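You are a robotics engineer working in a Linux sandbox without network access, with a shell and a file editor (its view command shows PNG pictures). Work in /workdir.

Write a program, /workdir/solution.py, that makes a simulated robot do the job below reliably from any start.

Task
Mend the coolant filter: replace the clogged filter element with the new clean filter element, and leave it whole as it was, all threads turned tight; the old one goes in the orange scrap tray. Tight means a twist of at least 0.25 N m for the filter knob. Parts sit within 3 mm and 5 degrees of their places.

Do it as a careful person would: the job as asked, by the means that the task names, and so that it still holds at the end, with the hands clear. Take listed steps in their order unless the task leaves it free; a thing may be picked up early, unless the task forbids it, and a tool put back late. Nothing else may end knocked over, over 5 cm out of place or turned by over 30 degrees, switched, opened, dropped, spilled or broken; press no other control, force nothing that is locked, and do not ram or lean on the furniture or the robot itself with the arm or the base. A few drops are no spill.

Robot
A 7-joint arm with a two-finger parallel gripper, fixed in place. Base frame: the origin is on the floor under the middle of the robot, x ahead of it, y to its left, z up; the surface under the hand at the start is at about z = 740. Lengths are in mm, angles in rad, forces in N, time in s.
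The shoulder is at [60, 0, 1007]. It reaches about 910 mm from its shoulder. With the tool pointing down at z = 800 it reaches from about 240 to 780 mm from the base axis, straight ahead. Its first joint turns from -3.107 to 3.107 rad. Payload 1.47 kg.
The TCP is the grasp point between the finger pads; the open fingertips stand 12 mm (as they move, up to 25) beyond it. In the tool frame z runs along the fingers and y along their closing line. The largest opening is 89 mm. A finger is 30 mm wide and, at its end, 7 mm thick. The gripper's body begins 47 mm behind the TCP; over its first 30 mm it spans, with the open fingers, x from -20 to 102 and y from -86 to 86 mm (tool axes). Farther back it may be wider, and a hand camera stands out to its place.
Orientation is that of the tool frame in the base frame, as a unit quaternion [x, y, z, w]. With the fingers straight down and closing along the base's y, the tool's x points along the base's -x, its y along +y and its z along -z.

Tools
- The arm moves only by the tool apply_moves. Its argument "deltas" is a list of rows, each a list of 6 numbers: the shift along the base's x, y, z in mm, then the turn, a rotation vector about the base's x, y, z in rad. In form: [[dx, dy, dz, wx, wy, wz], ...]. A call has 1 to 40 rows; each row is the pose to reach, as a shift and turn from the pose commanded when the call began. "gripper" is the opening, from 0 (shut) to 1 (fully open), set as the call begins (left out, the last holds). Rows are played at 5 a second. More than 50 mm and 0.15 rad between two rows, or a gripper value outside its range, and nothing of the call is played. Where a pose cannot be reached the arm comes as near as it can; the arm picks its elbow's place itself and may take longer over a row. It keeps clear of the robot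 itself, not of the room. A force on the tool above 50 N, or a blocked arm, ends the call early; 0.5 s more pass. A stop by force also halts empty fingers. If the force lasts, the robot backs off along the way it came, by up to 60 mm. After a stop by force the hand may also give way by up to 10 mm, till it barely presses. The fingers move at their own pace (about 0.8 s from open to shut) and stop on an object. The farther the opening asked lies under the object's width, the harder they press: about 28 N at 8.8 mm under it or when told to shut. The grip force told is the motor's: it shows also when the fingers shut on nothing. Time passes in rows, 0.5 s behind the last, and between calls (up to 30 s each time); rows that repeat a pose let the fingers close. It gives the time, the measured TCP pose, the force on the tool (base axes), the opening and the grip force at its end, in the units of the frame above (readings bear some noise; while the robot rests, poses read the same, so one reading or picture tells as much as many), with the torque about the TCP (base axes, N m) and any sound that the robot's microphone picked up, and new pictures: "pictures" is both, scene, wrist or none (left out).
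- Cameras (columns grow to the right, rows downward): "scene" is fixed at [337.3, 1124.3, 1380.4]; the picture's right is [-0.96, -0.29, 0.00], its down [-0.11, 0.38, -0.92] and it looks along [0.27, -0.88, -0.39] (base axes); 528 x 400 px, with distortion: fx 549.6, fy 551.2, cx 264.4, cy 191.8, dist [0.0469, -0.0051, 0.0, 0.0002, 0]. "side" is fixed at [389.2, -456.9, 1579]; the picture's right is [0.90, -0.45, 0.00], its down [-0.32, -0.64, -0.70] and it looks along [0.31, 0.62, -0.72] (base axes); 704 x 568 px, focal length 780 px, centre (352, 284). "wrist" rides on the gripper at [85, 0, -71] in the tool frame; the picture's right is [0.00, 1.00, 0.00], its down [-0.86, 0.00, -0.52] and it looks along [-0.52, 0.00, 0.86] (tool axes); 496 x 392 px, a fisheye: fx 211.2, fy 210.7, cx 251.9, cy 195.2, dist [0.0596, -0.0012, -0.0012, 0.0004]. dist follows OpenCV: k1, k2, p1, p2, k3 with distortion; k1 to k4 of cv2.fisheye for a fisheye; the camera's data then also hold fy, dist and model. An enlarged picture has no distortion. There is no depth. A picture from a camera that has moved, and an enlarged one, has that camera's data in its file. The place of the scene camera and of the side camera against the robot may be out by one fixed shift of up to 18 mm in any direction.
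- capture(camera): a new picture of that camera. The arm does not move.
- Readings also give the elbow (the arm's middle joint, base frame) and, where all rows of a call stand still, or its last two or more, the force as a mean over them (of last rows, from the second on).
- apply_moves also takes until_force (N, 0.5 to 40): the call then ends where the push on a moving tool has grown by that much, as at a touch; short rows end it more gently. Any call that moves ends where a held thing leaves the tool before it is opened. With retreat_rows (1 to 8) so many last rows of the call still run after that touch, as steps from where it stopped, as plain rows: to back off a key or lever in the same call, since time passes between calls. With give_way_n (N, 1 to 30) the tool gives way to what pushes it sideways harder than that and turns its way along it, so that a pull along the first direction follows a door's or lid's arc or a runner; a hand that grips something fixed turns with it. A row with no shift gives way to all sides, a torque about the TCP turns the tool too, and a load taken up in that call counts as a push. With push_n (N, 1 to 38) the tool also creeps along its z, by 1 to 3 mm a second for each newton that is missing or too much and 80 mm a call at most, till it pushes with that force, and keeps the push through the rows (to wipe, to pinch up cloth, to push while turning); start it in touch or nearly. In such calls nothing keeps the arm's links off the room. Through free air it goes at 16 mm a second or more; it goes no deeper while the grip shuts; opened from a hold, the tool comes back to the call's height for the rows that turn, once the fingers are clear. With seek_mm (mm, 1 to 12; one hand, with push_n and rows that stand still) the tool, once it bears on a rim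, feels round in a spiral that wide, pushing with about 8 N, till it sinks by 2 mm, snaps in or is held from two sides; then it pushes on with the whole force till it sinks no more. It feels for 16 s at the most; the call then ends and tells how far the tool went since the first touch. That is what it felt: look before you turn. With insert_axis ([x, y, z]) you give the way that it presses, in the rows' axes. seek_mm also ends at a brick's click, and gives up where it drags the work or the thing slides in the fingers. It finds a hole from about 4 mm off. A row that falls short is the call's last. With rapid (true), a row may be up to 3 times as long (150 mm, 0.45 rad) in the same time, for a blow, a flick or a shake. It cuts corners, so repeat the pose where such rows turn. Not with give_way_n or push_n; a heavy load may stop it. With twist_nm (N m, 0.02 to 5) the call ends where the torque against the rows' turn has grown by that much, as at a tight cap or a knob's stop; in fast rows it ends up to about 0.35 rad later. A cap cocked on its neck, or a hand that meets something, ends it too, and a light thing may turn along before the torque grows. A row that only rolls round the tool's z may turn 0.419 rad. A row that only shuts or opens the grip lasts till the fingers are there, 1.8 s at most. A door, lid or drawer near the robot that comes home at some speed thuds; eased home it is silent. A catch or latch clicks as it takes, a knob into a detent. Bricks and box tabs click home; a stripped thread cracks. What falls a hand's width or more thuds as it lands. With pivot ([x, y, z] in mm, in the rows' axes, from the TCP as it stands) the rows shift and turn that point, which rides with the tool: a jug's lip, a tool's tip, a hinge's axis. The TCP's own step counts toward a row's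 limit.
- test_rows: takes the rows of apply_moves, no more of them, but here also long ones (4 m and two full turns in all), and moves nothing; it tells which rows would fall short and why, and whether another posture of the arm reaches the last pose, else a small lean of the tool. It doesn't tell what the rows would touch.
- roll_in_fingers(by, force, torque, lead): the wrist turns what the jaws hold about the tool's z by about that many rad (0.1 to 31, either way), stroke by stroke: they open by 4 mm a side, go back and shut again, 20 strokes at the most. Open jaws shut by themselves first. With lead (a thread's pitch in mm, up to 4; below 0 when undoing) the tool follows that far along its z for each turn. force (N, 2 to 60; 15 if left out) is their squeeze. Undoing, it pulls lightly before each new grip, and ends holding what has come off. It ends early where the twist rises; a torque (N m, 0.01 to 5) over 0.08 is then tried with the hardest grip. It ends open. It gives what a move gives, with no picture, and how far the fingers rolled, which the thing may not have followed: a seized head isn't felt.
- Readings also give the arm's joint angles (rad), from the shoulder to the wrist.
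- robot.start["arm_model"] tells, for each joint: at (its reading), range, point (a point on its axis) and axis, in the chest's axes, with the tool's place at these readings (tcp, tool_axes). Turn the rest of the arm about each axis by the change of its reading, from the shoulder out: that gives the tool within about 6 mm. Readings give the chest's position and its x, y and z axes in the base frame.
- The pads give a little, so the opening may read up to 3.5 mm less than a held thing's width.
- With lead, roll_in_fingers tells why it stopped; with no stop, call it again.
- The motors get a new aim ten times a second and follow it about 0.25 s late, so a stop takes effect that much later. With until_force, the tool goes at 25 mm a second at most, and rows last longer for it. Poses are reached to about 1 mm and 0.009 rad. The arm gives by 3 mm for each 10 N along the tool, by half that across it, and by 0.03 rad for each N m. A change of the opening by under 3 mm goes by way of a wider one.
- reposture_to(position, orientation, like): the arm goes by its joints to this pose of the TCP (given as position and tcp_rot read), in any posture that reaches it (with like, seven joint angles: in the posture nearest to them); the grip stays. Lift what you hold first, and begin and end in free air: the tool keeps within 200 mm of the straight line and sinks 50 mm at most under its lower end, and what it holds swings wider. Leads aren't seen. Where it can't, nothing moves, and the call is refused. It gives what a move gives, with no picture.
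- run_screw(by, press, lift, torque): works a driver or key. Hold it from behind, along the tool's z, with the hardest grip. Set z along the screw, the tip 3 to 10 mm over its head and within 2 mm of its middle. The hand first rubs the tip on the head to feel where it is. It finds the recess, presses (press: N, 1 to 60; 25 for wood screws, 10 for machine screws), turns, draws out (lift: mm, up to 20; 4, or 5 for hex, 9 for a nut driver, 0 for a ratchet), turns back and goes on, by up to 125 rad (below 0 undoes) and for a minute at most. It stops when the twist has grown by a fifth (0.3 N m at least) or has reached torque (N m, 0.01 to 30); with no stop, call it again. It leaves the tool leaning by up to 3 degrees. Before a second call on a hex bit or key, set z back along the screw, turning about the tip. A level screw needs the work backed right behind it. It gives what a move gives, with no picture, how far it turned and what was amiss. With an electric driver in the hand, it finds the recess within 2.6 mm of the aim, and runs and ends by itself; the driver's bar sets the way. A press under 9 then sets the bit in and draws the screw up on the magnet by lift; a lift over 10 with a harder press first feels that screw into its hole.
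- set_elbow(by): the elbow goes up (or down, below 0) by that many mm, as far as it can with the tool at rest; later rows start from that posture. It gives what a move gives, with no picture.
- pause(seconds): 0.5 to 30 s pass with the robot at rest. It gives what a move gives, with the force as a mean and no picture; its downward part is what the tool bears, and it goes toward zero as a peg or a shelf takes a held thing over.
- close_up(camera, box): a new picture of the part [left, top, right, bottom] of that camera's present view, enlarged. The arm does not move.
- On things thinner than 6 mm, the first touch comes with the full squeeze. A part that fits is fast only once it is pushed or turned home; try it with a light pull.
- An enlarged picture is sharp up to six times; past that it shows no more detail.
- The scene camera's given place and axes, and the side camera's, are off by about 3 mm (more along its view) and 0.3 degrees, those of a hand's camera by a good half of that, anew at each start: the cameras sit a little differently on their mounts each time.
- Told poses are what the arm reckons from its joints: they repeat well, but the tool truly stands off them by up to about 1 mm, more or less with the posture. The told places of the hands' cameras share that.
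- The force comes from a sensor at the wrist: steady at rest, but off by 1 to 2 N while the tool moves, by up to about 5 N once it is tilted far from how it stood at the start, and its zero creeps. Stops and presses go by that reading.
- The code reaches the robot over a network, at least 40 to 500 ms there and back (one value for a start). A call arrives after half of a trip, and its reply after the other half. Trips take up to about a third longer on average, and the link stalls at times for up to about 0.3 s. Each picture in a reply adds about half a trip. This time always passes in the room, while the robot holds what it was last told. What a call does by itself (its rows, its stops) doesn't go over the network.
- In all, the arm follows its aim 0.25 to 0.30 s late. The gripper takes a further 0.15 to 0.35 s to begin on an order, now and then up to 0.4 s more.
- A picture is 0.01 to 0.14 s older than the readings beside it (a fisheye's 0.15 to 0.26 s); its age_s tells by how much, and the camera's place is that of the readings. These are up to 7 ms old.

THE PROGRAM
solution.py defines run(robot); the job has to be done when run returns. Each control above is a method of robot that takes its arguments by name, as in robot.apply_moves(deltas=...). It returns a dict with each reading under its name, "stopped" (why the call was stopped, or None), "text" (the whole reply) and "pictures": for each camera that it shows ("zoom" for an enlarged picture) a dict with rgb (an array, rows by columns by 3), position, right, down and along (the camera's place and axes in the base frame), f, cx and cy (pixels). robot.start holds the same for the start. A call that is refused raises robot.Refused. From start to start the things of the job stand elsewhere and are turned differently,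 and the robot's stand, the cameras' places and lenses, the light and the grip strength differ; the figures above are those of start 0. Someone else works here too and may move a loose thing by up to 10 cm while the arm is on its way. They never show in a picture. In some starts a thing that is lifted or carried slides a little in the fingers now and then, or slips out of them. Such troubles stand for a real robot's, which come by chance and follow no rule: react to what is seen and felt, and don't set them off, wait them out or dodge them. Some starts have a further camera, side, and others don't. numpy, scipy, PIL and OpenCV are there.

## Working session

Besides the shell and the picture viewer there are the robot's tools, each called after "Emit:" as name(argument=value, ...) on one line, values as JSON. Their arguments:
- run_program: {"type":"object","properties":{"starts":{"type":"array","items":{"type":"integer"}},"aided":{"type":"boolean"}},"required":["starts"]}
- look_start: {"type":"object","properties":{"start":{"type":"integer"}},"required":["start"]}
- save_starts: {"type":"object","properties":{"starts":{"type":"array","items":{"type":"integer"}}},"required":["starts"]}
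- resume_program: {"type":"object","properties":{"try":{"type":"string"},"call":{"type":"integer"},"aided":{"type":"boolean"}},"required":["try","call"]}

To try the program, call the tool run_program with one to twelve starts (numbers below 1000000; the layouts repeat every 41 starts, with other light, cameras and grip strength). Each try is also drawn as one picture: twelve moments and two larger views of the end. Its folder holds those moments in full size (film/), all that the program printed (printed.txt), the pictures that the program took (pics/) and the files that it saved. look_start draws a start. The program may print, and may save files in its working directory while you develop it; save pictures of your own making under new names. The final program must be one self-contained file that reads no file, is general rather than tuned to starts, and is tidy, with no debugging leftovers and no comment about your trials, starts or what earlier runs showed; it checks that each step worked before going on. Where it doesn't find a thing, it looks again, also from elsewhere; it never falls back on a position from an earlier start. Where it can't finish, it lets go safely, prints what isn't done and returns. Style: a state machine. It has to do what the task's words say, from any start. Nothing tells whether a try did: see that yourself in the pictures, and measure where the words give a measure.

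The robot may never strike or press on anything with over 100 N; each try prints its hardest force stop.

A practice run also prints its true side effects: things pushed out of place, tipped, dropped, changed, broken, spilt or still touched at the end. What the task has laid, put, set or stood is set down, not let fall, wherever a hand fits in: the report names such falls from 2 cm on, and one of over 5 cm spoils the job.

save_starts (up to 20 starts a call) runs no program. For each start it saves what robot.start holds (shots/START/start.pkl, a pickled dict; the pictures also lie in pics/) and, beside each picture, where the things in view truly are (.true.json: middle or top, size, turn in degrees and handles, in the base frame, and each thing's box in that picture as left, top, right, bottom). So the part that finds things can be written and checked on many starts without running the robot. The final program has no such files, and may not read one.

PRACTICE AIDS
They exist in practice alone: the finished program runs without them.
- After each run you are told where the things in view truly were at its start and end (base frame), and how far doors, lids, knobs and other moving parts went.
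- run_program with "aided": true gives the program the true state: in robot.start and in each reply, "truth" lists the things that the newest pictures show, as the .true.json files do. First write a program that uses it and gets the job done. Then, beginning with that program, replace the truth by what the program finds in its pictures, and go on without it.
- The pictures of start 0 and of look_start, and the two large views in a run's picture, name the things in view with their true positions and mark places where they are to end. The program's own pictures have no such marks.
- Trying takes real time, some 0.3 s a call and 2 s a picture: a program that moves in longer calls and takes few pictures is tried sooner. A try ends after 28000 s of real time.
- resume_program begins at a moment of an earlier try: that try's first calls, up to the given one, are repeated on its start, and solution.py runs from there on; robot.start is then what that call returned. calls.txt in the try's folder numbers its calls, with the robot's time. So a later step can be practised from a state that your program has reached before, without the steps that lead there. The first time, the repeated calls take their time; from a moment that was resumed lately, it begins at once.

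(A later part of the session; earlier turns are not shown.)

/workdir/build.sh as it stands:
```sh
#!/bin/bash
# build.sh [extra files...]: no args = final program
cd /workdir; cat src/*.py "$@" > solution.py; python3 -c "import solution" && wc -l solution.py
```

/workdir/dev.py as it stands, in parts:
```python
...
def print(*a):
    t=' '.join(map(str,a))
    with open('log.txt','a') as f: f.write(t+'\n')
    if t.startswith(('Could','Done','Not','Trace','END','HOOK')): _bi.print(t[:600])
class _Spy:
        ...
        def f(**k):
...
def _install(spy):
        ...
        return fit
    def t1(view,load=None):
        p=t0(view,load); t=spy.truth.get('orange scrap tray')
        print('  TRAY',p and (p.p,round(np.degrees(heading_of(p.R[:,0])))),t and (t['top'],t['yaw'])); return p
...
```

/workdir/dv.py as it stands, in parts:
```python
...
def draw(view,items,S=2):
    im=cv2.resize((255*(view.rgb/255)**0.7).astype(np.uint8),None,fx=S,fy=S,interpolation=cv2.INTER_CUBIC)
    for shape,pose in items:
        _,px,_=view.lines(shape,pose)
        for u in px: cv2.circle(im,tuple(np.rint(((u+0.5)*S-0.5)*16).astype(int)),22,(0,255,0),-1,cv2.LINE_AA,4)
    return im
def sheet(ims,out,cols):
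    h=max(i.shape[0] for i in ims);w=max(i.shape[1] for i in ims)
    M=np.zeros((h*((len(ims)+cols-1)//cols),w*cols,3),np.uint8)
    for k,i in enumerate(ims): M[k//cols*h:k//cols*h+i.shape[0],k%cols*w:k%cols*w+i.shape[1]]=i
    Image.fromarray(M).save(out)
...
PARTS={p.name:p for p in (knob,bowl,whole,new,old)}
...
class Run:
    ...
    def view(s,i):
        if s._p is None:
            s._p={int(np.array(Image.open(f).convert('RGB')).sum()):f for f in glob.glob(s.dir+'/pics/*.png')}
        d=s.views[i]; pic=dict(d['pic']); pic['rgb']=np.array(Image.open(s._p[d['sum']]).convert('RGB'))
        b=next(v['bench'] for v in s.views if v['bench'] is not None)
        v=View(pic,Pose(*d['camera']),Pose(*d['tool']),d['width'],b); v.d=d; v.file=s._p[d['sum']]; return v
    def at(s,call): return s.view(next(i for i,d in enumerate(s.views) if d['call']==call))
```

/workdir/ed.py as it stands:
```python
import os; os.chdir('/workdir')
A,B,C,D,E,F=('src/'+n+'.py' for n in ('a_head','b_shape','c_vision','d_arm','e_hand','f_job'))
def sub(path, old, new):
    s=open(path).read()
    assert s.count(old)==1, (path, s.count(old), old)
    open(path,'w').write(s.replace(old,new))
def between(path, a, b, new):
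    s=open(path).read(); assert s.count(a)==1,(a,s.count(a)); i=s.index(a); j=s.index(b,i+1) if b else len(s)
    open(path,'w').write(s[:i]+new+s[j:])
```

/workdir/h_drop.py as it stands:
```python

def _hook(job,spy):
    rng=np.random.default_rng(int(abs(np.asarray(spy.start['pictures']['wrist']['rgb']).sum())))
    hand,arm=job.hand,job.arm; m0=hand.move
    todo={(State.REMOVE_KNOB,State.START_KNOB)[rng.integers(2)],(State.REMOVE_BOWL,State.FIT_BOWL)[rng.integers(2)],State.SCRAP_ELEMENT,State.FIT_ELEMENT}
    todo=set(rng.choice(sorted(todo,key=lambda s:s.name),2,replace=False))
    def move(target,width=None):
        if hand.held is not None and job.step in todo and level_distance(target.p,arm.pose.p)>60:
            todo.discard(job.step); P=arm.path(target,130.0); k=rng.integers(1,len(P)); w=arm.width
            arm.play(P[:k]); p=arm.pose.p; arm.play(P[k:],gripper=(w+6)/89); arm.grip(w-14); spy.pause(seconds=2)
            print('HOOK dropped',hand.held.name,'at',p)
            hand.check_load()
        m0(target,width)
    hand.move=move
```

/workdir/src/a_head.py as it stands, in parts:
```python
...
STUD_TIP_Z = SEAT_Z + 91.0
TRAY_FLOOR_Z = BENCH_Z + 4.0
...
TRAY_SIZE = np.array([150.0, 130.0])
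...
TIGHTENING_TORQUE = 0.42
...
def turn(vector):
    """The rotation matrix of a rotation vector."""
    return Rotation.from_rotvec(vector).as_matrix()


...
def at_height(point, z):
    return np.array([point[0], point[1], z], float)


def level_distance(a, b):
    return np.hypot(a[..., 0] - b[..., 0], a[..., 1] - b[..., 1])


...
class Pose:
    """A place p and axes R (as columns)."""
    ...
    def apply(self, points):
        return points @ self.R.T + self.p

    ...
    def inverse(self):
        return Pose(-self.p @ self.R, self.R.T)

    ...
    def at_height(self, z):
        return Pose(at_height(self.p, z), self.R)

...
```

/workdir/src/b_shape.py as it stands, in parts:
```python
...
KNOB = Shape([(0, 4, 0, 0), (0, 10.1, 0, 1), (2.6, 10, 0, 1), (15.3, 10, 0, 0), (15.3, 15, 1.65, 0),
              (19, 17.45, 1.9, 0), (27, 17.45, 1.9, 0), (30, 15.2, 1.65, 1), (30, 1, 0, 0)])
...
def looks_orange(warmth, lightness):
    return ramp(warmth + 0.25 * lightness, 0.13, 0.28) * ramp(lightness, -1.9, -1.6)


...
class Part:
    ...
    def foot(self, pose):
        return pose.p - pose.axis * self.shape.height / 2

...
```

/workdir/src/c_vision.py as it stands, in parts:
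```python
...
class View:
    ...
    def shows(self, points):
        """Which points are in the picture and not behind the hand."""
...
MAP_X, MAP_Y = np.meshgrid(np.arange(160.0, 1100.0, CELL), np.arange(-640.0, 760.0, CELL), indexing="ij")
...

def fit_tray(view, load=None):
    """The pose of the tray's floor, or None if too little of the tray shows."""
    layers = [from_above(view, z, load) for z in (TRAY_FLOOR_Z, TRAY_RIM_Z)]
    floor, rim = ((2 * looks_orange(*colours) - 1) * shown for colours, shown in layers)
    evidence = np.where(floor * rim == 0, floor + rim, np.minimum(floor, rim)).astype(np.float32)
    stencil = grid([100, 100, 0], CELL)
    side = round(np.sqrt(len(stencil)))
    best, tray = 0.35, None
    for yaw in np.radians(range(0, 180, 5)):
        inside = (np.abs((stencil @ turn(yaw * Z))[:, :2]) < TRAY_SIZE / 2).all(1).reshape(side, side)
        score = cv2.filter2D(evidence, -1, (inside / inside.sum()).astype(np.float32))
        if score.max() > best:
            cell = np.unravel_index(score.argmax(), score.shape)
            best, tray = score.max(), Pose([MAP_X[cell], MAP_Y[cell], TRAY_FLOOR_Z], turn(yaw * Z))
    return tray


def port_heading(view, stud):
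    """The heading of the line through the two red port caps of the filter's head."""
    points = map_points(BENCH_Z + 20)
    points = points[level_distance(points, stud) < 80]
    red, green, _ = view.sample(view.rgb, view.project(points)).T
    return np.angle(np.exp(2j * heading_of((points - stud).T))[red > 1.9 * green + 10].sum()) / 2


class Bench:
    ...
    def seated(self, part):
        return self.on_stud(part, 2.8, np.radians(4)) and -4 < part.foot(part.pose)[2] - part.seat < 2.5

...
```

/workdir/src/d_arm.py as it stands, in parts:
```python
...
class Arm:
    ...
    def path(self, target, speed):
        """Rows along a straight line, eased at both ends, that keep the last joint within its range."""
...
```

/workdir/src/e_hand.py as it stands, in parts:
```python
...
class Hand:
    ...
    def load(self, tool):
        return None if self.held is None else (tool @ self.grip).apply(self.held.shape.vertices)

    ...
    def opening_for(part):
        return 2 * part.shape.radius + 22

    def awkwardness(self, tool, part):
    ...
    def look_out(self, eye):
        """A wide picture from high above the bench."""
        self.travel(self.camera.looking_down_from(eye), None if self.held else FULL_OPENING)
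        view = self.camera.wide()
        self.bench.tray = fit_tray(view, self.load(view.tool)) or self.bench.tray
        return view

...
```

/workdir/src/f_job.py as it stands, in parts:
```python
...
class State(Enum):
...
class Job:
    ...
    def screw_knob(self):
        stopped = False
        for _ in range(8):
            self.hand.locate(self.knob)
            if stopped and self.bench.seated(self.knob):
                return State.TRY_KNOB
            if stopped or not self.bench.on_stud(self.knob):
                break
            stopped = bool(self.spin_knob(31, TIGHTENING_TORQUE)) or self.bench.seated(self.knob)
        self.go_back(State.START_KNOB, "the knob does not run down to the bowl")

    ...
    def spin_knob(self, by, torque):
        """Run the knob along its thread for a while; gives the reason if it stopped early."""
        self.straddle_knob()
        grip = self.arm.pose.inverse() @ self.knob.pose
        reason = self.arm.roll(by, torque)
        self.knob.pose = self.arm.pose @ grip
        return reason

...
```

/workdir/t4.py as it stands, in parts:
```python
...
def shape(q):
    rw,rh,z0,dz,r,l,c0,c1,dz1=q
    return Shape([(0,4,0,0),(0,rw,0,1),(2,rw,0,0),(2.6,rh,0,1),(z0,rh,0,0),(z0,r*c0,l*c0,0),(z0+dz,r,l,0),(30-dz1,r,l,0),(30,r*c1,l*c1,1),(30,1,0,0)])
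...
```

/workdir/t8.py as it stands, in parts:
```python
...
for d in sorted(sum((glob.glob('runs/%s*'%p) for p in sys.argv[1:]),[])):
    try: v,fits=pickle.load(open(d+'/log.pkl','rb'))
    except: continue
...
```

```bash
cd /workdir && python3 - <<'E'
from dv import *
r=Run('019_start14'); a=draw(r.at(121),[],1)
r=Run('019_start48'); ims=[a]
for c in (255,260,265):
    v=r.at(c); f=[f for f in r.fits if f['call']==c][0]; im=draw(v,[(KNOB,Pose(f['p'],f['R']))],1); ims.append(cv2.resize(im,(420,420)))
sheet(ims,'v/a.png',4)
E
```

```text
(no output)
```

View /workdir/v/a.png

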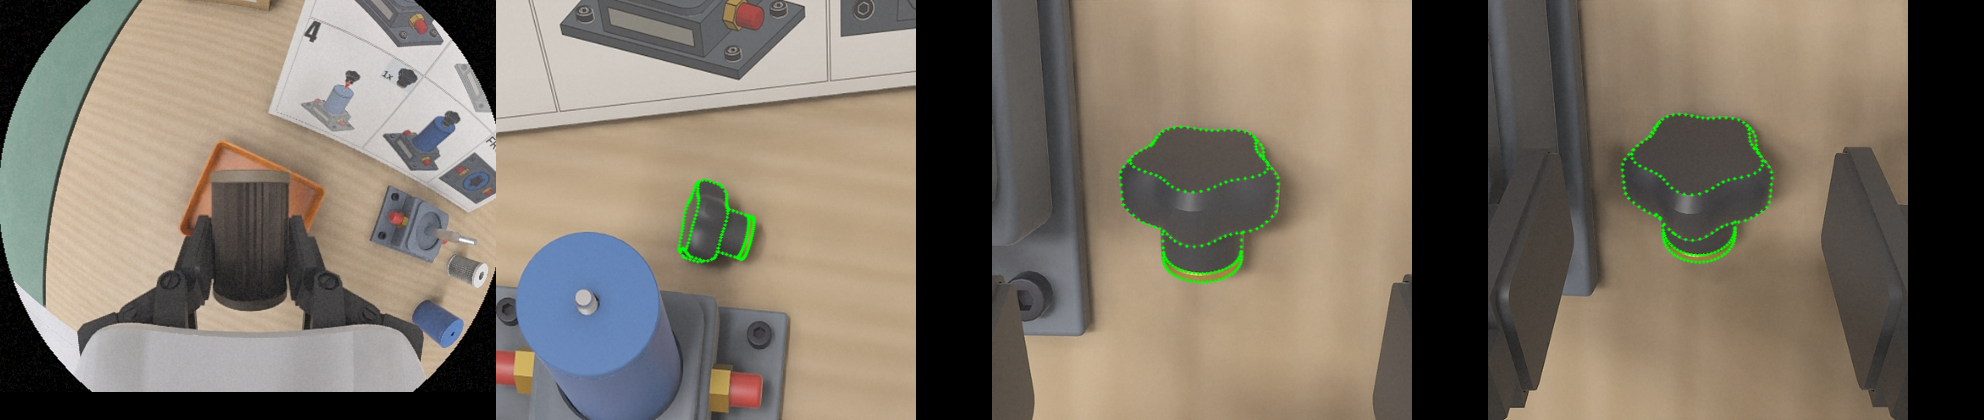

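```bash
cd /workdir && python3 - <<'E'
from ed import *
between(C,"    best, tray = 0.35, None","def port_heading",'''    best, tray = 0.0, None
    for yaw in np.radians(range(0, 180, 5)):
        inside = (np.abs((stencil @ turn(yaw * Z))[:, :2]) < TRAY_SIZE / 2).all(1).reshape(side, side)
        score, seen = (cv2.filter2D(np.float32(layer), -1, np.float32(inside / inside.sum()))
                       for layer in (evidence, evidence != 0))
        score[score < 0.1 + 0.27 * seen] = 0.0
        if score.max() > best:
            cell = np.unravel_index(score.argmax(), score.shape)
            best, tray = score.max(), Pose([MAP_X[cell], MAP_Y[cell], TRAY_FLOOR_Z], turn(yaw * Z))
    return tray


''')
sub(C,"np.minimum(floor, rim)).astype(np.float32)","np.minimum(floor, rim))")
sub(E,'''        return 2 * part.shape.radius + 22
''','''        """Ample, unless a grasp has failed: there may be little room."""
        return 2 * part.shape.radius + (8 if part.failed_grasps else 22)
''')
E
cat > t15.py <<'E'
from dv import *
import sys
from multiprocessing import Pool
def one(d):
    r=Run(d[5:]); out=[]
    for i,x in enumerate(r.views):
        if x['pic'].get('model')!='fisheye' or 'orange scrap tray' not in x['truth'] or len(out)>14: continue
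        v=r.view(i); t=x['truth']['orange scrap tray']; load=None
        if x['width']<62:
            f=[f for f in r.fits if f['call']<x['call']][-1]; g=Pose(*r.views[f['view']]['tool']).inverse()@Pose(f['p'],f['R']); load=(v.tool@g).apply(PARTS[f['part']].shape.vertices)
        if x['camera'][0][2]<1120 and level_distance(v.tool.p,np.array(t['top']))>60: continue
        p=fit_tray(v,load); out.append((999 if p is None else round(float(level_distance(p.p,np.array(t['top'])))),d[5:],x['call'],round(x['camera'][0][2])))
    return out
o=sorted(sum(Pool(8).map(one,sorted(sum((glob.glob('runs/%s*'%p) for p in sys.argv[1:]),[]))),[]))
print(len(o),o[len(o)//2],o[-14:])
E
nproc; python3 t15.py 019 017
```

```text
2
261 (2, '019_start59', 129, 890) [(999, '019_start1', 140, 1161), (999, '019_start15', 15, 1160), (999, '019_start15', 142, 1249), (999, '019_start15', 151, 1159), (999, '019_start15', 160, 1159), (999, '019_start2', 167, 1163), (999, '019_start4', 170, 1253), (999, '019_start4', 296, 1253), (999, '019_start46', 140, 1253), (999, '019_start46', 187, 1253), (999, '019_start46', 331, 1253), (999, '019_start59', 159, 1256), (999, '019_start59', 168, 1167), (999, '019_start59', 274, 1256)]
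```

```bash
cd /workdir && grep -c "TRAY None" runs/019*/log.txt | tr '\n' ' '; python3 - <<'E'
from dv import *
ims=[]
for d,c in (('019_start4',296),('019_start46',140),('019_start59',274),('019_start15',15),('019_start15',142)):
    v=Run(d).at(c); m=looks_orange(*v.colours)
    ims+=[np.vstack([draw(v,[],1)[60:330],np.uint8(255*np.dstack([m]*3))[60:330]])]
sheet(ims,'v/a.png',5)
E
```

```text
runs/019_start1/log.txt:1 runs/019_start14/log.txt:55 runs/019_start15/log.txt:2 runs/019_start17/log.txt:0 runs/019_start2/log.txt:1 runs/019_start4/log.txt:2 runs/019_start41/log.txt:0 runs/019_start46/log.txt:3 runs/019_start48/log.txt:0 runs/019_start5/log.txt:0 runs/019_start59/log.txt:3 runs/019_start6/log.txt:0 
```

View /workdir/v/a.png

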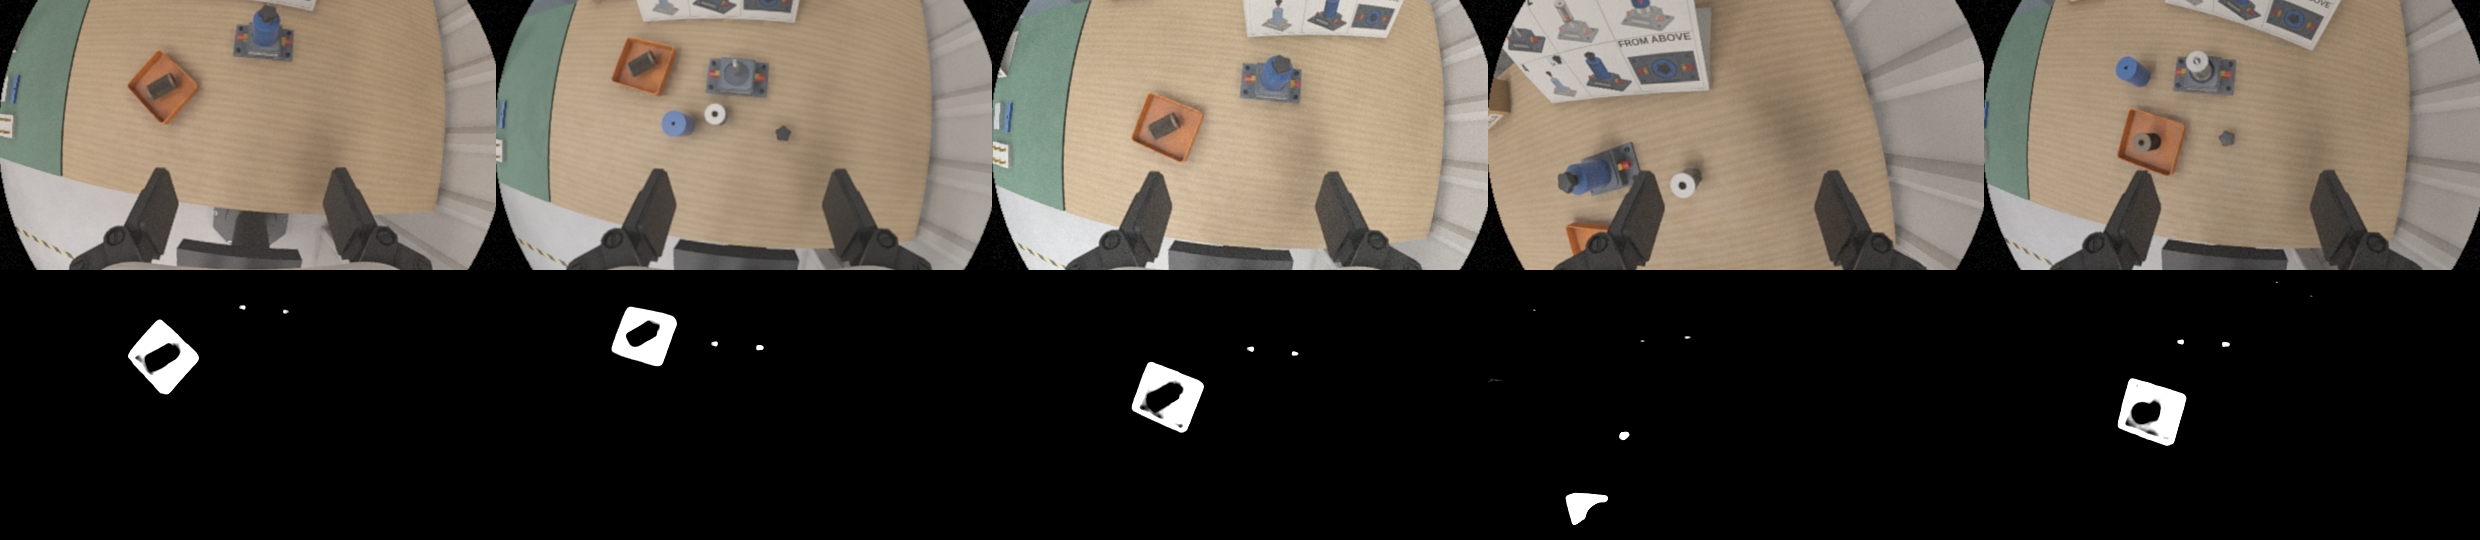

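```bash
cd /workdir && python3 - <<'E'
from ed import *
sub(C,"((2 * looks_orange(*colours) - 1) * shown for colours, shown in layers)","""(np.where(ndimage.binary_fill_holes(looks_orange(*colours) > 0.5), 1, -1) * shown
                  for colours, shown in layers)""")
E
sed -i 's/Pool(8)/Pool(2)/' t15.py; python3 t15.py 019 017; ./build.sh dev.py h_drop.py
```

```text
261 (2, '019_start17', 80, 1254) [(999, '017_start15', 15, 1160), (999, '017_start15', 149, 1159), (999, '017_start15', 242, 1159), (999, '017_start19', 158, 1160), (999, '017_start19', 175, 1200), (999, '017_start19', 201, 1160), (999, '017_start19', 217, 1200), (999, '017_start42', 132, 1160), (999, '017_start59', 119, 1166), (999, '017_start59', 220, 1166), (999, '019_start1', 140, 1161), (999, '019_start15', 15, 1160), (999, '019_start15', 151, 1159), (999, '019_start59', 168, 1167)]
1685 solution.py
```

```bash
cd /workdir && sed -i 's/^print(len(o).*/print(len(o),[e for e in o if 9<e[0]<999],[e for e in o if e[0]==999 and not 1150<e[3]<1210])/' t15.py; python3 t15.py 019 017
```

```text
261 [(12, '017_start14', 114, 1162), (88, '017_start15', 167, 1199), (96, '017_start15', 260, 1200)] []
```

Emit:
run_program(starts=[14,48,0,7,8,9,10,11,12,13,16,19], aided=true)

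```text
start 14: the program ran to its end; ended at 809 s after 321 calls; force stops 0; side effects: none; picture: runs/020_start14/film.png
truly, at the start (base frame, mm): clean filter element middle [646.0, -67.0, 775.0], turned -127.0 degrees; filter bowl middle [680.0, 80.0, 817.0], turned -90.0 degrees; filter knob middle [679.0, 80.0, 873.0], turned -90.0 degrees; orange scrap tray top [621.0, 339.0, 744.0], turned -95.0 degrees
truly, at the end (base frame, mm): clean filter element middle [681.0, 80.0, 811.0], turned -114.0 degrees; filter bowl middle [681.0, 80.0, 817.0], turned -96.0 degrees; filter knob middle [679.0, 81.0, 873.0], turned -136.0 degrees; clogged filter element middle [619.0, 341.0, 779.0], turned -41.0 degrees; orange scrap tray top [621.0, 339.0, 744.0], turned -95.0 degrees
HOOK dropped knob at [544.97  79.92 920.81]
Could not unscrew the knob and set it aside: the knob slipped out of the fingers
HOOK dropped clogged element at [653.16 198.02 940.91]
Could not put the clogged element in the scrap tray: the clogged element slipped out of the fingers
Done: the element is changed, the old one is in the tray, the knob bears 0.44 N m.
END INSPECT {'REMOVE_KNOB': 1, 'SCRAP_ELEMENT': 1}

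start 48: the program ran to its end; ended at 930 s after 322 calls; force stops 0; side effects: none; picture: runs/020_start48/film.png
truly, at the start (base frame, mm): clean filter element middle [460.0, 59.0, 775.0], turned -159.0 degrees; filter bowl middle [630.0, 130.0, 817.0], turned -90.0 degrees; filter knob middle [629.0, 130.0, 873.0], turned -90.0 degrees; orange scrap tray top [614.0, 378.0, 744.0], turned -80.0 degrees
truly, at the end (base frame, mm): clean filter element middle [630.0, 131.0, 811.0], turned -91.0 degrees; filter bowl middle [630.0, 130.0, 817.0], turned -96.0 degrees; filter knob middle [630.0, 129.0, 873.0], turned -18.0 degrees; clogged filter element middle [616.0, 380.0, 779.0], turned -82.0 degrees; orange scrap tray top [614.0, 378.0, 744.0], turned -80.0 degrees
HOOK dropped clogged element at [625.76 203.81 940.36]
Could not put the clogged element in the scrap tray: the clogged element slipped out of the fingers
HOOK dropped clean element at [566.2  103.63 941.03]
Could not fit the clean element: the clean element slipped out of the fingers
Done: the element is changed, the old one is in the tray, the knob bears 0.42 N m.
END INSPECT {'SCRAP_ELEMENT': 1, 'FIT_ELEMENT': 1}

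start 0: the program ran to its end; ended at 770 s after 306 calls; force stops 0; side effects: cf worn was dropped, not set down; picture: runs/020_start0/film.png
truly, at the start (base frame, mm): clean filter element middle [621.0, 6.0, 775.0], turned 100.0 degrees; filter bowl middle [730.0, 30.0, 817.0], turned -90.0 degrees; filter knob middle [729.0, 30.0, 873.0], turned -90.0 degrees; orange scrap tray top [648.0, 258.0, 744.0], turned -55.0 degrees
truly, at the end (base frame, mm): clean filter element middle [730.0, 30.0, 811.0], turned 108.0 degrees; filter bowl middle [730.0, 31.0, 817.0], turned -97.0 degrees; filter knob middle [729.0, 30.0, 873.0], turned -83.0 degrees; clogged filter element middle [649.0, 257.0, 779.0], turned -62.0 degrees; orange scrap tray top [649.0, 259.0, 744.0], turned -55.0 degrees
HOOK dropped clogged element at [663.88 211.65 940.62]
Could not put the clogged element in the scrap tray: the clogged element slipped out of the fingers
HOOK dropped knob at [548.87  77.73 920.59]
Could not start the knob on its thread: the knob slipped out of the fingers
Done: the element is changed, the old one is in the tray, the knob bears 0.58 N m.
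END INSPECT {'SCRAP_ELEMENT': 1, 'START_KNOB': 1}

start 7: the program ran to its end; ended at 891 s after 329 calls; force stops 0; side effects: none; picture: runs/020_start7/film.png
truly, at the start (base frame, mm): clean filter element middle [460.0, 59.0, 775.0], turned -159.0 degrees; filter bowl middle [630.0, 130.0, 817.0], turned -90.0 degrees; filter knob middle [629.0, 130.0, 873.0], turned -90.0 degrees; orange scrap tray top [614.0, 378.0, 744.0], turned -80.0 degrees; scrap tray middle [614.0, 378.0, 757.0], turned -80.0 degrees
truly, at the end (base frame, mm): clean filter element middle [630.0, 131.0, 811.0], turned -162.0 degrees; filter bowl middle [630.0, 131.0, 817.0], turned 110.0 degrees; filter knob middle [630.0, 129.0, 873.0], turned -17.0 degrees; clogged filter element middle [616.0, 377.0, 765.0], turned -130.0 degrees; orange scrap tray top [615.0, 378.0, 744.0], turned -80.0 degrees
HOOK dropped bowl at [578.61  44.16 952.28]
Could not lift off the bowl: the bowl slipped out of the fingers
HOOK dropped clogged element at [629.53 139.04 943.81]
Could not put the clogged element in the scrap tray: the clogged element slipped out of the fingers
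Could not put the bowl back: a move was stopped: stopped in row 8: the held thing left the tool; the commanded pose is now the measured one
Done: the element is changed, the old one is in the tray, the knob bears 0.43 N m.
END INSPECT {'REMOVE_BOWL': 1, 'SCRAP_ELEMENT': 1, 'FIT_BOWL': 1}

start 8: the program ran to its end; ended at 920 s after 364 calls; force stops 0; side effects: none; picture: runs/020_start8/film.png
truly, at the start (base frame, mm): clean filter element middle [644.0, -111.0, 775.0], turned 95.0 degrees; filter bowl middle [730.0, -20.0, 817.0], turned -90.0 degrees; filter knob middle [729.0, -20.0, 873.0], turned -90.0 degrees; orange scrap tray top [607.0, 224.0, 744.0], turned -85.0 degrees
truly, at the end (base frame, mm): clean filter element middle [731.0, -20.0, 811.0], turned 96.0 degrees; filter bowl middle [730.0, -19.0, 817.0], turned 108.0 degrees; filter knob middle [730.0, -21.0, 873.0], turned -2.0 degrees; clogged filter element middle [608.0, 225.0, 779.0], turned -53.0 degrees; orange scrap tray top [607.0, 224.0, 744.0], turned -85.0 degrees
HOOK dropped bowl at [660.9    5.12 952.11]
Could not put the bowl back: the bowl slipped out of the fingers
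HOOK dropped knob at [575.41 -67.37 923.38]
Could not start the knob on its thread: the knob slipped out of the fingers
Done: the element is changed, the old one is in the tray, the knob bears 0.49 N m.
END INSPECT {'FIT_BOWL': 1, 'START_KNOB': 1}

start 9: the program ran to its end; ended at 1044 s after 389 calls; force stops 0; side effects: none; picture: runs/020_start9/film.png
truly, at the start (base frame, mm): clean filter element middle [704.0, -123.0, 775.0], turned -150.0 degrees; filter bowl middle [680.0, 130.0, 817.0], turned -90.0 degrees; filter knob middle [679.0, 130.0, 873.0], turned -90.0 degrees; orange scrap tray top [564.0, 311.0, 744.0], turned -118.0 degrees
truly, at the end (base frame, mm): clean filter element middle [681.0, 130.0, 811.0], turned -35.0 degrees; filter bowl middle [681.0, 130.0, 817.0], turned -88.0 degrees; filter knob middle [680.0, 129.0, 873.0], turned -21.0 degrees; clogged filter element middle [563.0, 318.0, 766.0], turned 31.0 degrees; orange scrap tray top [560.0, 314.0, 744.0], turned -120.0 degrees
Could not lift off the bowl: the bowl slipped out of the fingers
HOOK dropped clogged element at [641.71 188.85 961.38]
Could not put the clogged element in the scrap tray: the clogged element slipped out of the fingers
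HOOK dropped clean element at [691.93   3.44 940.38]
Could not fit the clean element: the clean element slipped out of the fingers
Done: the element is changed, the old one is in the tray, the knob bears 0.51 N m.
END INSPECT {'REMOVE_BOWL': 1, 'SCRAP_ELEMENT': 1, 'FIT_ELEMENT': 1}

start 10: the program ran to its end; ended at 869 s after 335 calls; force stops 0; side effects: none; picture: runs/020_start10/film.png
truly, at the start (base frame, mm): clean filter element middle [583.0, -34.0, 775.0], turned -152.0 degrees; filter bowl middle [630.0, 130.0, 817.0], turned -90.0 degrees; filter knob middle [629.0, 130.0, 873.0], turned -90.0 degrees; orange scrap tray top [487.0, 233.0, 744.0], turned -125.0 degrees
truly, at the end (base frame, mm): clean filter element middle [630.0, 131.0, 811.0], turned -29.0 degrees; filter bowl middle [630.0, 131.0, 817.0], turned -102.0 degrees; filter knob middle [630.0, 129.0, 873.0], turned 16.0 degrees; clogged filter element middle [488.0, 233.0, 779.0], turned -94.0 degrees; orange scrap tray top [487.0, 233.0, 744.0], turned -125.0 degrees; scrap tray middle [487.0, 233.0, 757.0], turned -125.0 degrees
HOOK dropped clogged element at [623.39 134.97 940.57]
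Could not put the clogged element in the scrap tray: the clogged element slipped out of the fingers
HOOK dropped clean element at [603.41  36.73 940.13]
Could not fit the clean element: the clean element slipped out of the fingers
Done: the element is changed, the old one is in the tray, the knob bears 0.45 N m.
END INSPECT {'SCRAP_ELEMENT': 1, 'FIT_ELEMENT': 1}

start 11: the program ran to its end; ended at 887 s after 335 calls; force stops 0; side effects: none; picture: runs/020_start11/film.png
truly, at the start (base frame, mm): clean filter element middle [644.0, -45.0, 775.0], turned -89.0 degrees; filter bowl middle [630.0, 130.0, 817.0], turned -90.0 degrees; filter knob middle [629.0, 130.0, 873.0], turned -90.0 degrees; orange scrap tray top [515.0, 335.0, 744.0], turned -115.0 degrees; scrap tray middle [515.0, 335.0, 757.0], turned -115.0 degrees
truly, at the end (base frame, mm): clean filter element middle [630.0, 130.0, 811.0], turned -66.0 degrees; filter bowl middle [630.0, 130.0, 817.0], turned -142.0 degrees; filter knob middle [630.0, 129.0, 873.0], turned 16.0 degrees; clogged filter element middle [517.0, 336.0, 779.0], turned -73.0 degrees; orange scrap tray top [515.0, 335.0, 744.0], turned -115.0 degrees
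HOOK dropped knob at [515.71 122.09 920.65]
Could not unscrew the knob and set it aside: the knob slipped out of the fingers
HOOK dropped bowl at [547.66   2.37 952.31]
Could not put the bowl back: the bowl slipped out of the fingers
Done: the element is changed, the old one is in the tray, the knob bears 0.42 N m.
END INSPECT {'REMOVE_KNOB': 1, 'FIT_BOWL': 1}

start 12: the program ran to its end; ended at 783 s after 334 calls; force stops 0; side effects: none; picture: runs/020_start12/film.png
truly, at the start (base frame, mm): clean filter element middle [607.0, 30.0, 775.0], turned -4.0 degrees; filter bowl middle [730.0, 30.0, 817.0], turned -90.0 degrees; filter knob middle [729.0, 30.0, 873.0], turned -90.0 degrees; orange scrap tray top [626.0, 197.0, 744.0], turned -122.0 degrees
truly, at the end (base frame, mm): clean filter element middle [731.0, 30.0, 811.0], turned -8.0 degrees; filter bowl middle [730.0, 30.0, 817.0], turned 12.0 degrees; filter knob middle [729.0, 29.0, 873.0], turned -32.0 degrees; clogged filter element middle [625.0, 196.0, 779.0], turned -83.0 degrees; orange scrap tray top [626.0, 197.0, 744.0], turned -122.0 degrees
HOOK dropped clean element at [721.07  30.25 939.72]
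Could not fit the clean element: the clean element slipped out of the fingers
HOOK dropped bowl at [683.71  40.3  951.72]
Could not put the bowl back: the bowl slipped out of the fingers
Could not make sure that the knob is tight: the knob still turns
Done: the element is changed, the old one is in the tray, the knob bears 0.58 N m.
END INSPECT {'FIT_ELEMENT': 1, 'FIT_BOWL': 1, 'SCREW_KNOB': 1}

start 13: the program ran to its end; ended at 828 s after 290 calls; force stops 0; side effects: none; picture: runs/020_start13/film.png
truly, at the start (base frame, mm): clean filter element middle [439.0, -93.0, 775.0], turned 28.0 degrees; filter bowl middle [630.0, 80.0, 817.0], turned -90.0 degrees; filter knob middle [629.0, 80.0, 873.0], turned -90.0 degrees; orange scrap tray top [562.0, 290.0, 744.0], turned -55.0 degrees
truly, at the end (base frame, mm): clean filter element middle [630.0, 80.0, 811.0], turned 26.0 degrees; filter bowl middle [630.0, 80.0, 817.0], turned -118.0 degrees; filter knob middle [630.0, 79.0, 873.0], turned -23.0 degrees; clogged filter element middle [564.0, 288.0, 779.0], turned -72.0 degrees; orange scrap tray top [562.0, 290.0, 744.0], turned -55.0 degrees
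HOOK dropped bowl at [563.64 -72.1  952.2 ]
Could not lift off the bowl: the bowl slipped out of the fingers
HOOK dropped clogged element at [622.71 103.56 940.06]
Could not put the clogged element in the scrap tray: the clogged element slipped out of the fingers
Done: the element is changed, the old one is in the tray, the knob bears 0.45 N m.
END INSPECT {'REMOVE_BOWL': 1, 'SCRAP_ELEMENT': 1}

start 16: the program ran to its end; ended at 799 s after 318 calls; force stops 0; side effects: none; picture: runs/020_start16/film.png
truly, at the start (base frame, mm): clean filter element middle [814.0, -49.0, 775.0], turned -139.0 degrees; filter bowl middle [680.0, -20.0, 817.0], turned -90.0 degrees; filter knob middle [679.0, -20.0, 873.0], turned -90.0 degrees; orange scrap tray top [556.0, 201.0, 744.0], turned -128.0 degrees
truly, at the end (base frame, mm): clean filter element middle [680.0, -19.0, 811.0], turned 167.0 degrees; filter bowl middle [680.0, -19.0, 817.0], turned -81.0 degrees; filter knob middle [679.0, -19.0, 873.0], turned -142.0 degrees; clogged filter element middle [558.0, 201.0, 779.0], turned -58.0 degrees; orange scrap tray top [555.0, 202.0, 744.0], turned -129.0 degrees; scrap tray middle [555.0, 202.0, 757.0], turned -129.0 degrees
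HOOK dropped clean element at [ 716.75 -130.14  938.9 ]
Could not fit the clean element: the clean element slipped out of the fingers
HOOK dropped knob at [633.76 -20.51 920.69]
Could not start the knob on its thread: the knob slipped out of the fingers
Done: the element is changed, the old one is in the tray, the knob bears 0.45 N m.
END INSPECT {'FIT_ELEMENT': 1, 'START_KNOB': 1}

start 19: the program ran to its end; ended at 919 s after 342 calls; force stops 0; side effects: none; picture: runs/020_start19/film.png
truly, at the start (base frame, mm): clean filter element middle [680.0, -100.0, 775.0], turned 162.0 degrees; filter bowl middle [730.0, 80.0, 817.0], turned -90.0 degrees; filter knob middle [729.0, 80.0, 873.0], turned -90.0 degrees; orange scrap tray top [612.0, 258.0, 744.0], turned -69.0 degrees; scrap tray middle [612.0, 258.0, 757.0], turned -69.0 degrees
truly, at the end (base frame, mm): clean filter element middle [730.0, 81.0, 811.0], turned -176.0 degrees; filter bowl middle [730.0, 81.0, 817.0], turned 17.0 degrees; filter knob middle [731.0, 81.0, 873.0], turned 154.0 degrees; clogged filter element middle [616.0, 261.0, 779.0], turned -68.0 degrees; orange scrap tray top [612.0, 258.0, 744.0], turned -69.0 degrees
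HOOK dropped knob at [606.7   63.76 920.64]
Could not unscrew the knob and set it aside: the knob slipped out of the fingers
Could not lift off the bowl: the bowl slipped out of the fingers
HOOK dropped bowl at [629.95  96.86 952.47]
Could not put the bowl back: the bowl slipped out of the fingers
Done: the element is changed, the old one is in the tray, the knob bears 0.54 N m.
END INSPECT {'REMOVE_KNOB': 1, 'REMOVE_BOWL': 1, 'FIT_BOWL': 1}
```

```bash
cd /workdir && python3 - <<'E'
from ed import *
sub(C,'''def fit_tray(view, load=None):
    """The pose of the tray's floor, or None if too little of the tray shows."""''','''def fit_tray(view, load, least=0.4):
    """The pose of the tray's floor, or None if less than the least share of the tray shows."""''')
sub(C,"score[score < 0.1 + 0.27 * seen] = 0.0","score[score < np.maximum(least, 0.4 * seen)] = 0.0")
sub(E,"self.bench.tray = fit_tray(view, self.load(view.tool))\n","self.bench.tray = fit_tray(view, self.load(view.tool), least=0.12)\n")
sub('dev.py',"def t1(view,load=None):\n        p=t0(view,load)","def t1(view,load=None,**k):\n        p=t0(view,load,**k)")
E
for r in 020_start9 019_start4; do grep -E "TRAY|HOOK|^==" runs/$r/log.txt | sed 's/.*) (\[/[/' | uniq | head -14 | tr '\n' ';'; echo; done; n=$(grep "== TRY_KNOB" runs/020_start12/log.txt | head -1| sed 's/.*call=//'); grep -E "^\s+(FIT )?\[($(seq -s'|' $((n-5)) $((n+45))))\]" runs/020_start12/log.txt | sed 's/ q=\[.*q7/ q7/; s/ t=[0-9.]*//' | cut -c1-200 | awk 'NR<20 || NR%4==0'
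```

```text
== SURVEY t=0 call=0;[564.0, 311.0, 744.0], -118.0);== MEASURE t=15.3 call=10;== REMOVE_KNOB t=48.5 call=25;== REMOVE_BOWL t=286.8 call=61;== RECOVER t=306.5 call=70;== REMOVE_BOWL t=311.2 call=73;[564.0, 311.0, 744.0], -118.0);== SCRAP_ELEMENT t=359.6 call=97;HOOK dropped clogged element at [641.71 188.85 961.38];== RECOVER t=391.6 call=112;== SCRAP_ELEMENT t=396.2 call=115;[560.0, 314.0, 744.0], -120.0);== FIT_ELEMENT t=446.6 call=142;
== SURVEY t=0 call=0;[595.0, 271.0, 744.0], -126.0);== MEASURE t=15.3 call=10;== REMOVE_KNOB t=49.6 call=25;== REMOVE_BOWL t=264.6 call=58;== SCRAP_ELEMENT t=306.4 call=79;HOOK dropped clogged element at [669.46 139.66 940.52];== RECOVER t=338.3 call=93;== SCRAP_ELEMENT t=343.1 call=96;[591.0, 273.0, 744.0], -128.0);== FIT_ELEMENT t=395.8 call=123;== FIT_BOWL t=449.4 call=149;HOOK dropped bowl at [603.55 -42.61 951.98];== RECOVER t=479.9 call=164;
   [248] roll_in_fingers {'by': 31, 'force': 20, 'torque': 0.42, 'lead': 1.25} p=[729.2, 31.2, 893.5] F=[-0.5, -0.2, -0.7] M=[0.01, -0.08, 0.01] w=52.1 g=0.0 q7=2.806 fingers rolled: 20.246 strokes: 7
   [249] 2  p=[729.1, 30.9, 921.7] F=[-0.5, 0.0, -0.5] M=[0.01, -0.07, 0.02] w=52.1 g=0.1 q7=2.817
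   [250] 24 {'gripper': np.float64(0.68)} p=[729.7, 31.0, 941.2] F=[-1.0, -0.3, -1.0] M=[0.04, -0.15, 0.02] w=61.1 g=0.0 q7=0.141
   [251] 16 {'gripper': np.float64(0.68)} p=[729.5, 31.6, 953.1] F=[-0.4, 0.1, -0.5] M=[-0.01, -0.06, 0.02] w=61.1 g=0.0 q7=-1.494
   [252] 2 {'gripper': np.float64(0.68)} p=[729.5, 31.6, 953.1] F=[-0.5, 0.2, -0.6] M=[-0.03, -0.07, 0.02] w=61.1 g=0.0 q7=-1.494
  FIT [253] knob n=8 p=[730.05  29.62 875.11] ax=[ 0.01 -0.01  1.  ] tilt=0.6 sup=0.86 col=0.97 intool=[-1.77  0.41 78.29] lean=-0.5 err=[-0.95 -1.38  0.11] ttilt=0 0.4s
   [254] 2 {'gripper': np.float64(0.68)} p=[730.3, 29.5, 952.9] F=[-0.6, -0.3, -0.2] M=[0.05, -0.08, 0.02] w=61.1 g=0.0 q7=-1.497
  FIT [255] knob n=8 p=[730.07  29.8  874.83] ax=[ 0.01 -0.01  1.  ] tilt=0.7 sup=0.87 col=0.91 intool=[ 0.48 -0.02 78.19] lean=-0.5 err=[-0.93 -1.2  -0.17] ttilt=0 0.3s
   [256] 2  p=[729.2, 29.8, 923.3] F=[-0.2, -0.1, -0.5] M=[0.02, -0.03, 0.02] w=61.1 g=0.1 q7=-1.491
   [257] 10 {'until_force': 6} p=[729.7, 30.0, 892.7] F=[-0.6, 0.0, -0.6] M=[-0.01, -0.09, 0.03] w=61.1 g=0.0 q7=-1.484
   [258] 2 {'gripper': 0.28} p=[729.5, 30.0, 893.0] F=[-1.7, -0.1, 0.1] M=[0.01, -0.05, 0.03] w=36.3 g=26.9 q7=-1.484
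   [259] 2  p=[729.5, 30.0, 893.0] F=[-1.8, 0.1, -0.2] M=[-0.03, -0.04, 0.03] w=36.3 g=26.6 q7=-1.484
  FIT [260] knob n=24 p=[730.15  29.88 874.99] ax=[ 0.01 -0.01  1.  ] tilt=0.5 sup=0.73 col=0.92 intool=[ 0.24  0.63 18.  ] lean=-0.4 err=[-0.85 -1.12 -0.01] ttilt=0 0.5s
   [261] 3  p=[729.4, 30.0, 893.0] F=[-0.5, -0.2, -0.7] M=[0.03, -0.06, 0.05] w=36.3 g=27.0 q7=-1.461
   [262] 3  p=[729.4, 30.0, 893.0] F=[-0.4, -0.4, -0.6] M=[0.05, -0.04, 0.05] w=36.3 g=27.1 q7=-1.436
   [263] 3  p=[729.4, 30.0, 893.0] F=[-0.6, -0.2, -0.8] M=[0.02, -0.08, 0.06] w=36.3 g=26.5 q7=-1.417
   [264] 3  p=[729.4, 30.1, 893.0] F=[-0.7, -0.3, -0.5] M=[0.03, -0.1, 0.05] w=36.3 g=26.7 q7=-1.395
   [265] 3  p=[729.4, 30.1, 892.9] F=[-0.7, 0.0, -0.6] M=[0.02, -0.1, 0.05] w=36.3 g=26.8 q7=-1.37
   [266] 3  p=[729.4, 30.1, 892.9] F=[-0.6, -0.1, -0.7] M=[0.02, -0.07, 0.04] w=36.3 g=27.1 q7=-1.342
   [267] 3  p=[729.4, 30.1, 892.9] F=[-0.7, 0.0, -0.6] M=[-0.01, -0.1, 0.05] w=36.3 g=27.4 q7=-1.323
   [271] 3  p=[729.4, 30.2, 892.9] F=[-0.5, 0.0, -0.4] M=[0.03, -0.06, 0.04] w=36.3 g=27.3 q7=-1.225
   [275] 3  p=[729.4, 30.3, 892.9] F=[-0.4, -0.3, -0.4] M=[0.02, -0.05, 0.05] w=36.3 g=26.7 q7=-1.129
   [279] 3  p=[729.4, 30.4, 892.9] F=[-0.8, 0.1, -0.6] M=[-0.01, -0.11, 0.05] w=36.3 g=27.3 q7=-1.038
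   [283] 3  p=[729.4, 30.4, 892.8] F=[-0.7, 0.3, -0.1] M=[-0.05, -0.1, 0.05] w=36.3 g=27.5 q7=-0.948
   [287] 3  p=[729.4, 30.5, 892.8] F=[-0.7, 0.3, -0.3] M=[-0.03, -0.11, 0.05] w=36.3 g=27.1 q7=-0.857
   [291] 3  p=[729.6, 30.6, 892.8] F=[-0.6, -0.1, -0.3] M=[0.0, -0.1, 0.05] w=36.3 g=26.9 q7=-0.761
   [295] 3  p=[729.7, 29.7, 953.0] F=[-0.6, 0.0, -0.4] M=[0.0, -0.09, 0.02] w=60.9 g=0.0 q7=-0.759
```

```bash
cd /workdir && python3 - <<'E'
from ed import *
sub(F,'''            stopped = bool(self.spin_knob(31, TIGHTENING_TORQUE)) or self.bench.seated(self.knob)
''','''            nearly_down = self.bench.seated(self.knob)
            stopped = bool(self.spin_knob(31, TIGHTENING_TORQUE)) or nearly_down
''')
import glob,pickle,numpy as np,os,re
for d in sorted(glob.glob('runs/*')):
    if not os.path.exists(d+'/log.pkl') or not os.path.exists(d+'/log.txt'): continue
    try: V,L=pickle.load(open(d+'/log.pkl','rb'))
    except Exception: continue
    last={}; out=[]
    for v in V:
        for n,t in v['truth'].items():
            c=np.array(t.get('centre',t.get('top')))
            if n in last and 'leaflet' not in n and n!='scrap tray':
                c0,t0=last[n]
                if np.linalg.norm(c-c0)>15 and abs(c[2]-c0[2])<1.5 and c[2]<790 and t.get('tilt',0)<3: out.append((n,v['call'],c0.tolist(),c.tolist()))
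            last[n]=(c,t)
    if out: print(d,out)
E
```

```text
runs/011_start2 [('clean filter element', 96, [444.0, -83.0, 775.0], [417.0, -2.0, 775.0])]
runs/011_start8 [('clean filter element', 94, [644.0, -111.0, 775.0], [562.0, -66.0, 775.0])]
runs/013_start19 [('filter bowl', 246, [500.0, 40.0, 781.0], [537.0, 37.0, 781.0])]
runs/013_start42 [('clean filter element', 91, [591.0, 26.0, 775.0], [535.0, 65.0, 775.0])]
runs/017_start41 [('clean filter element', 106, [621.0, 6.0, 775.0], [530.0, 8.0, 775.0])]
runs/017_start59 [('clean filter element', 147, [485.0, -239.0, 775.0], [496.0, -151.0, 775.0])]
runs/019_start1 [('clean filter element', 106, [591.0, 26.0, 775.0], [558.0, 88.0, 775.0])]
runs/019_start46 [('clean filter element', 136, [489.0, 82.0, 775.0], [529.0, 115.0, 775.0])]
runs/020_start13 [('clean filter element', 87, [439.0, -93.0, 775.0], [414.0, -95.0, 775.0])]
runs/020_start14 [('filter bowl', 162, [541.0, -39.0, 781.0], [463.0, 5.0, 781.0])]
```

```bash
cd /workdir && grep -ho "sound[^|]*" runs/0{19,20}*/log.txt | sed 's/[0-9.]\+//g' | cut -c1-60 | sort | uniq -c | sort -rn | head; cat > h_any.py <<'E'

def _hook(job,spy):
    rng=np.random.default_rng()
    hand,arm=job.hand,job.arm; p0=arm.play
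    steps=[State.REMOVE_KNOB,State.START_KNOB,State.REMOVE_BOWL,State.FIT_BOWL,State.SCRAP_ELEMENT,State.FIT_ELEMENT]
    todo={steps[i]:(rng.uniform(-25,14),rng.choice([0,0,8,20,35])) for i in rng.choice(6,3,replace=False)}
    def play(poses,**o):
        if hand.held is not None and job.step in todo and 'gripper' not in o and 'push_n' not in o:
            h,r=todo[job.step]; going_on=job.step in (State.START_KNOB,State.FIT_BOWL,State.FIT_ELEMENT)
            if hand.held is job.knob: h=abs(h)/2
            for k,P in enumerate(poses):
                f=hand.held.foot(P@hand.grip); d=level_distance(f,job.bench.head.p)
                if r: hit=d<r if going_on else d>r
                else: hit=d<4 and (f[2]<STUD_TIP_Z+h if going_on else f[2]>STUD_TIP_Z+min(h,12))
                if hit:
                    del todo[job.step]; w=arm.width
                    p0(poses[:k+1],**o); p0([arm.pose]*2,gripper=(w+6)/89); spy.pause(seconds=1)
                    print('HOOK dropped',hand.held.name,'foot',f-at_height(job.bench.head.p,STUD_TIP_Z))
                    p0([arm.pose]*2,gripper=(2*hand.held.shape.radius-14)/89)
                    return False
        return p0(poses,**o)
    arm.play=play
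E
./build.sh dev.py h_any.py
```

```text
1694 solution.py
```

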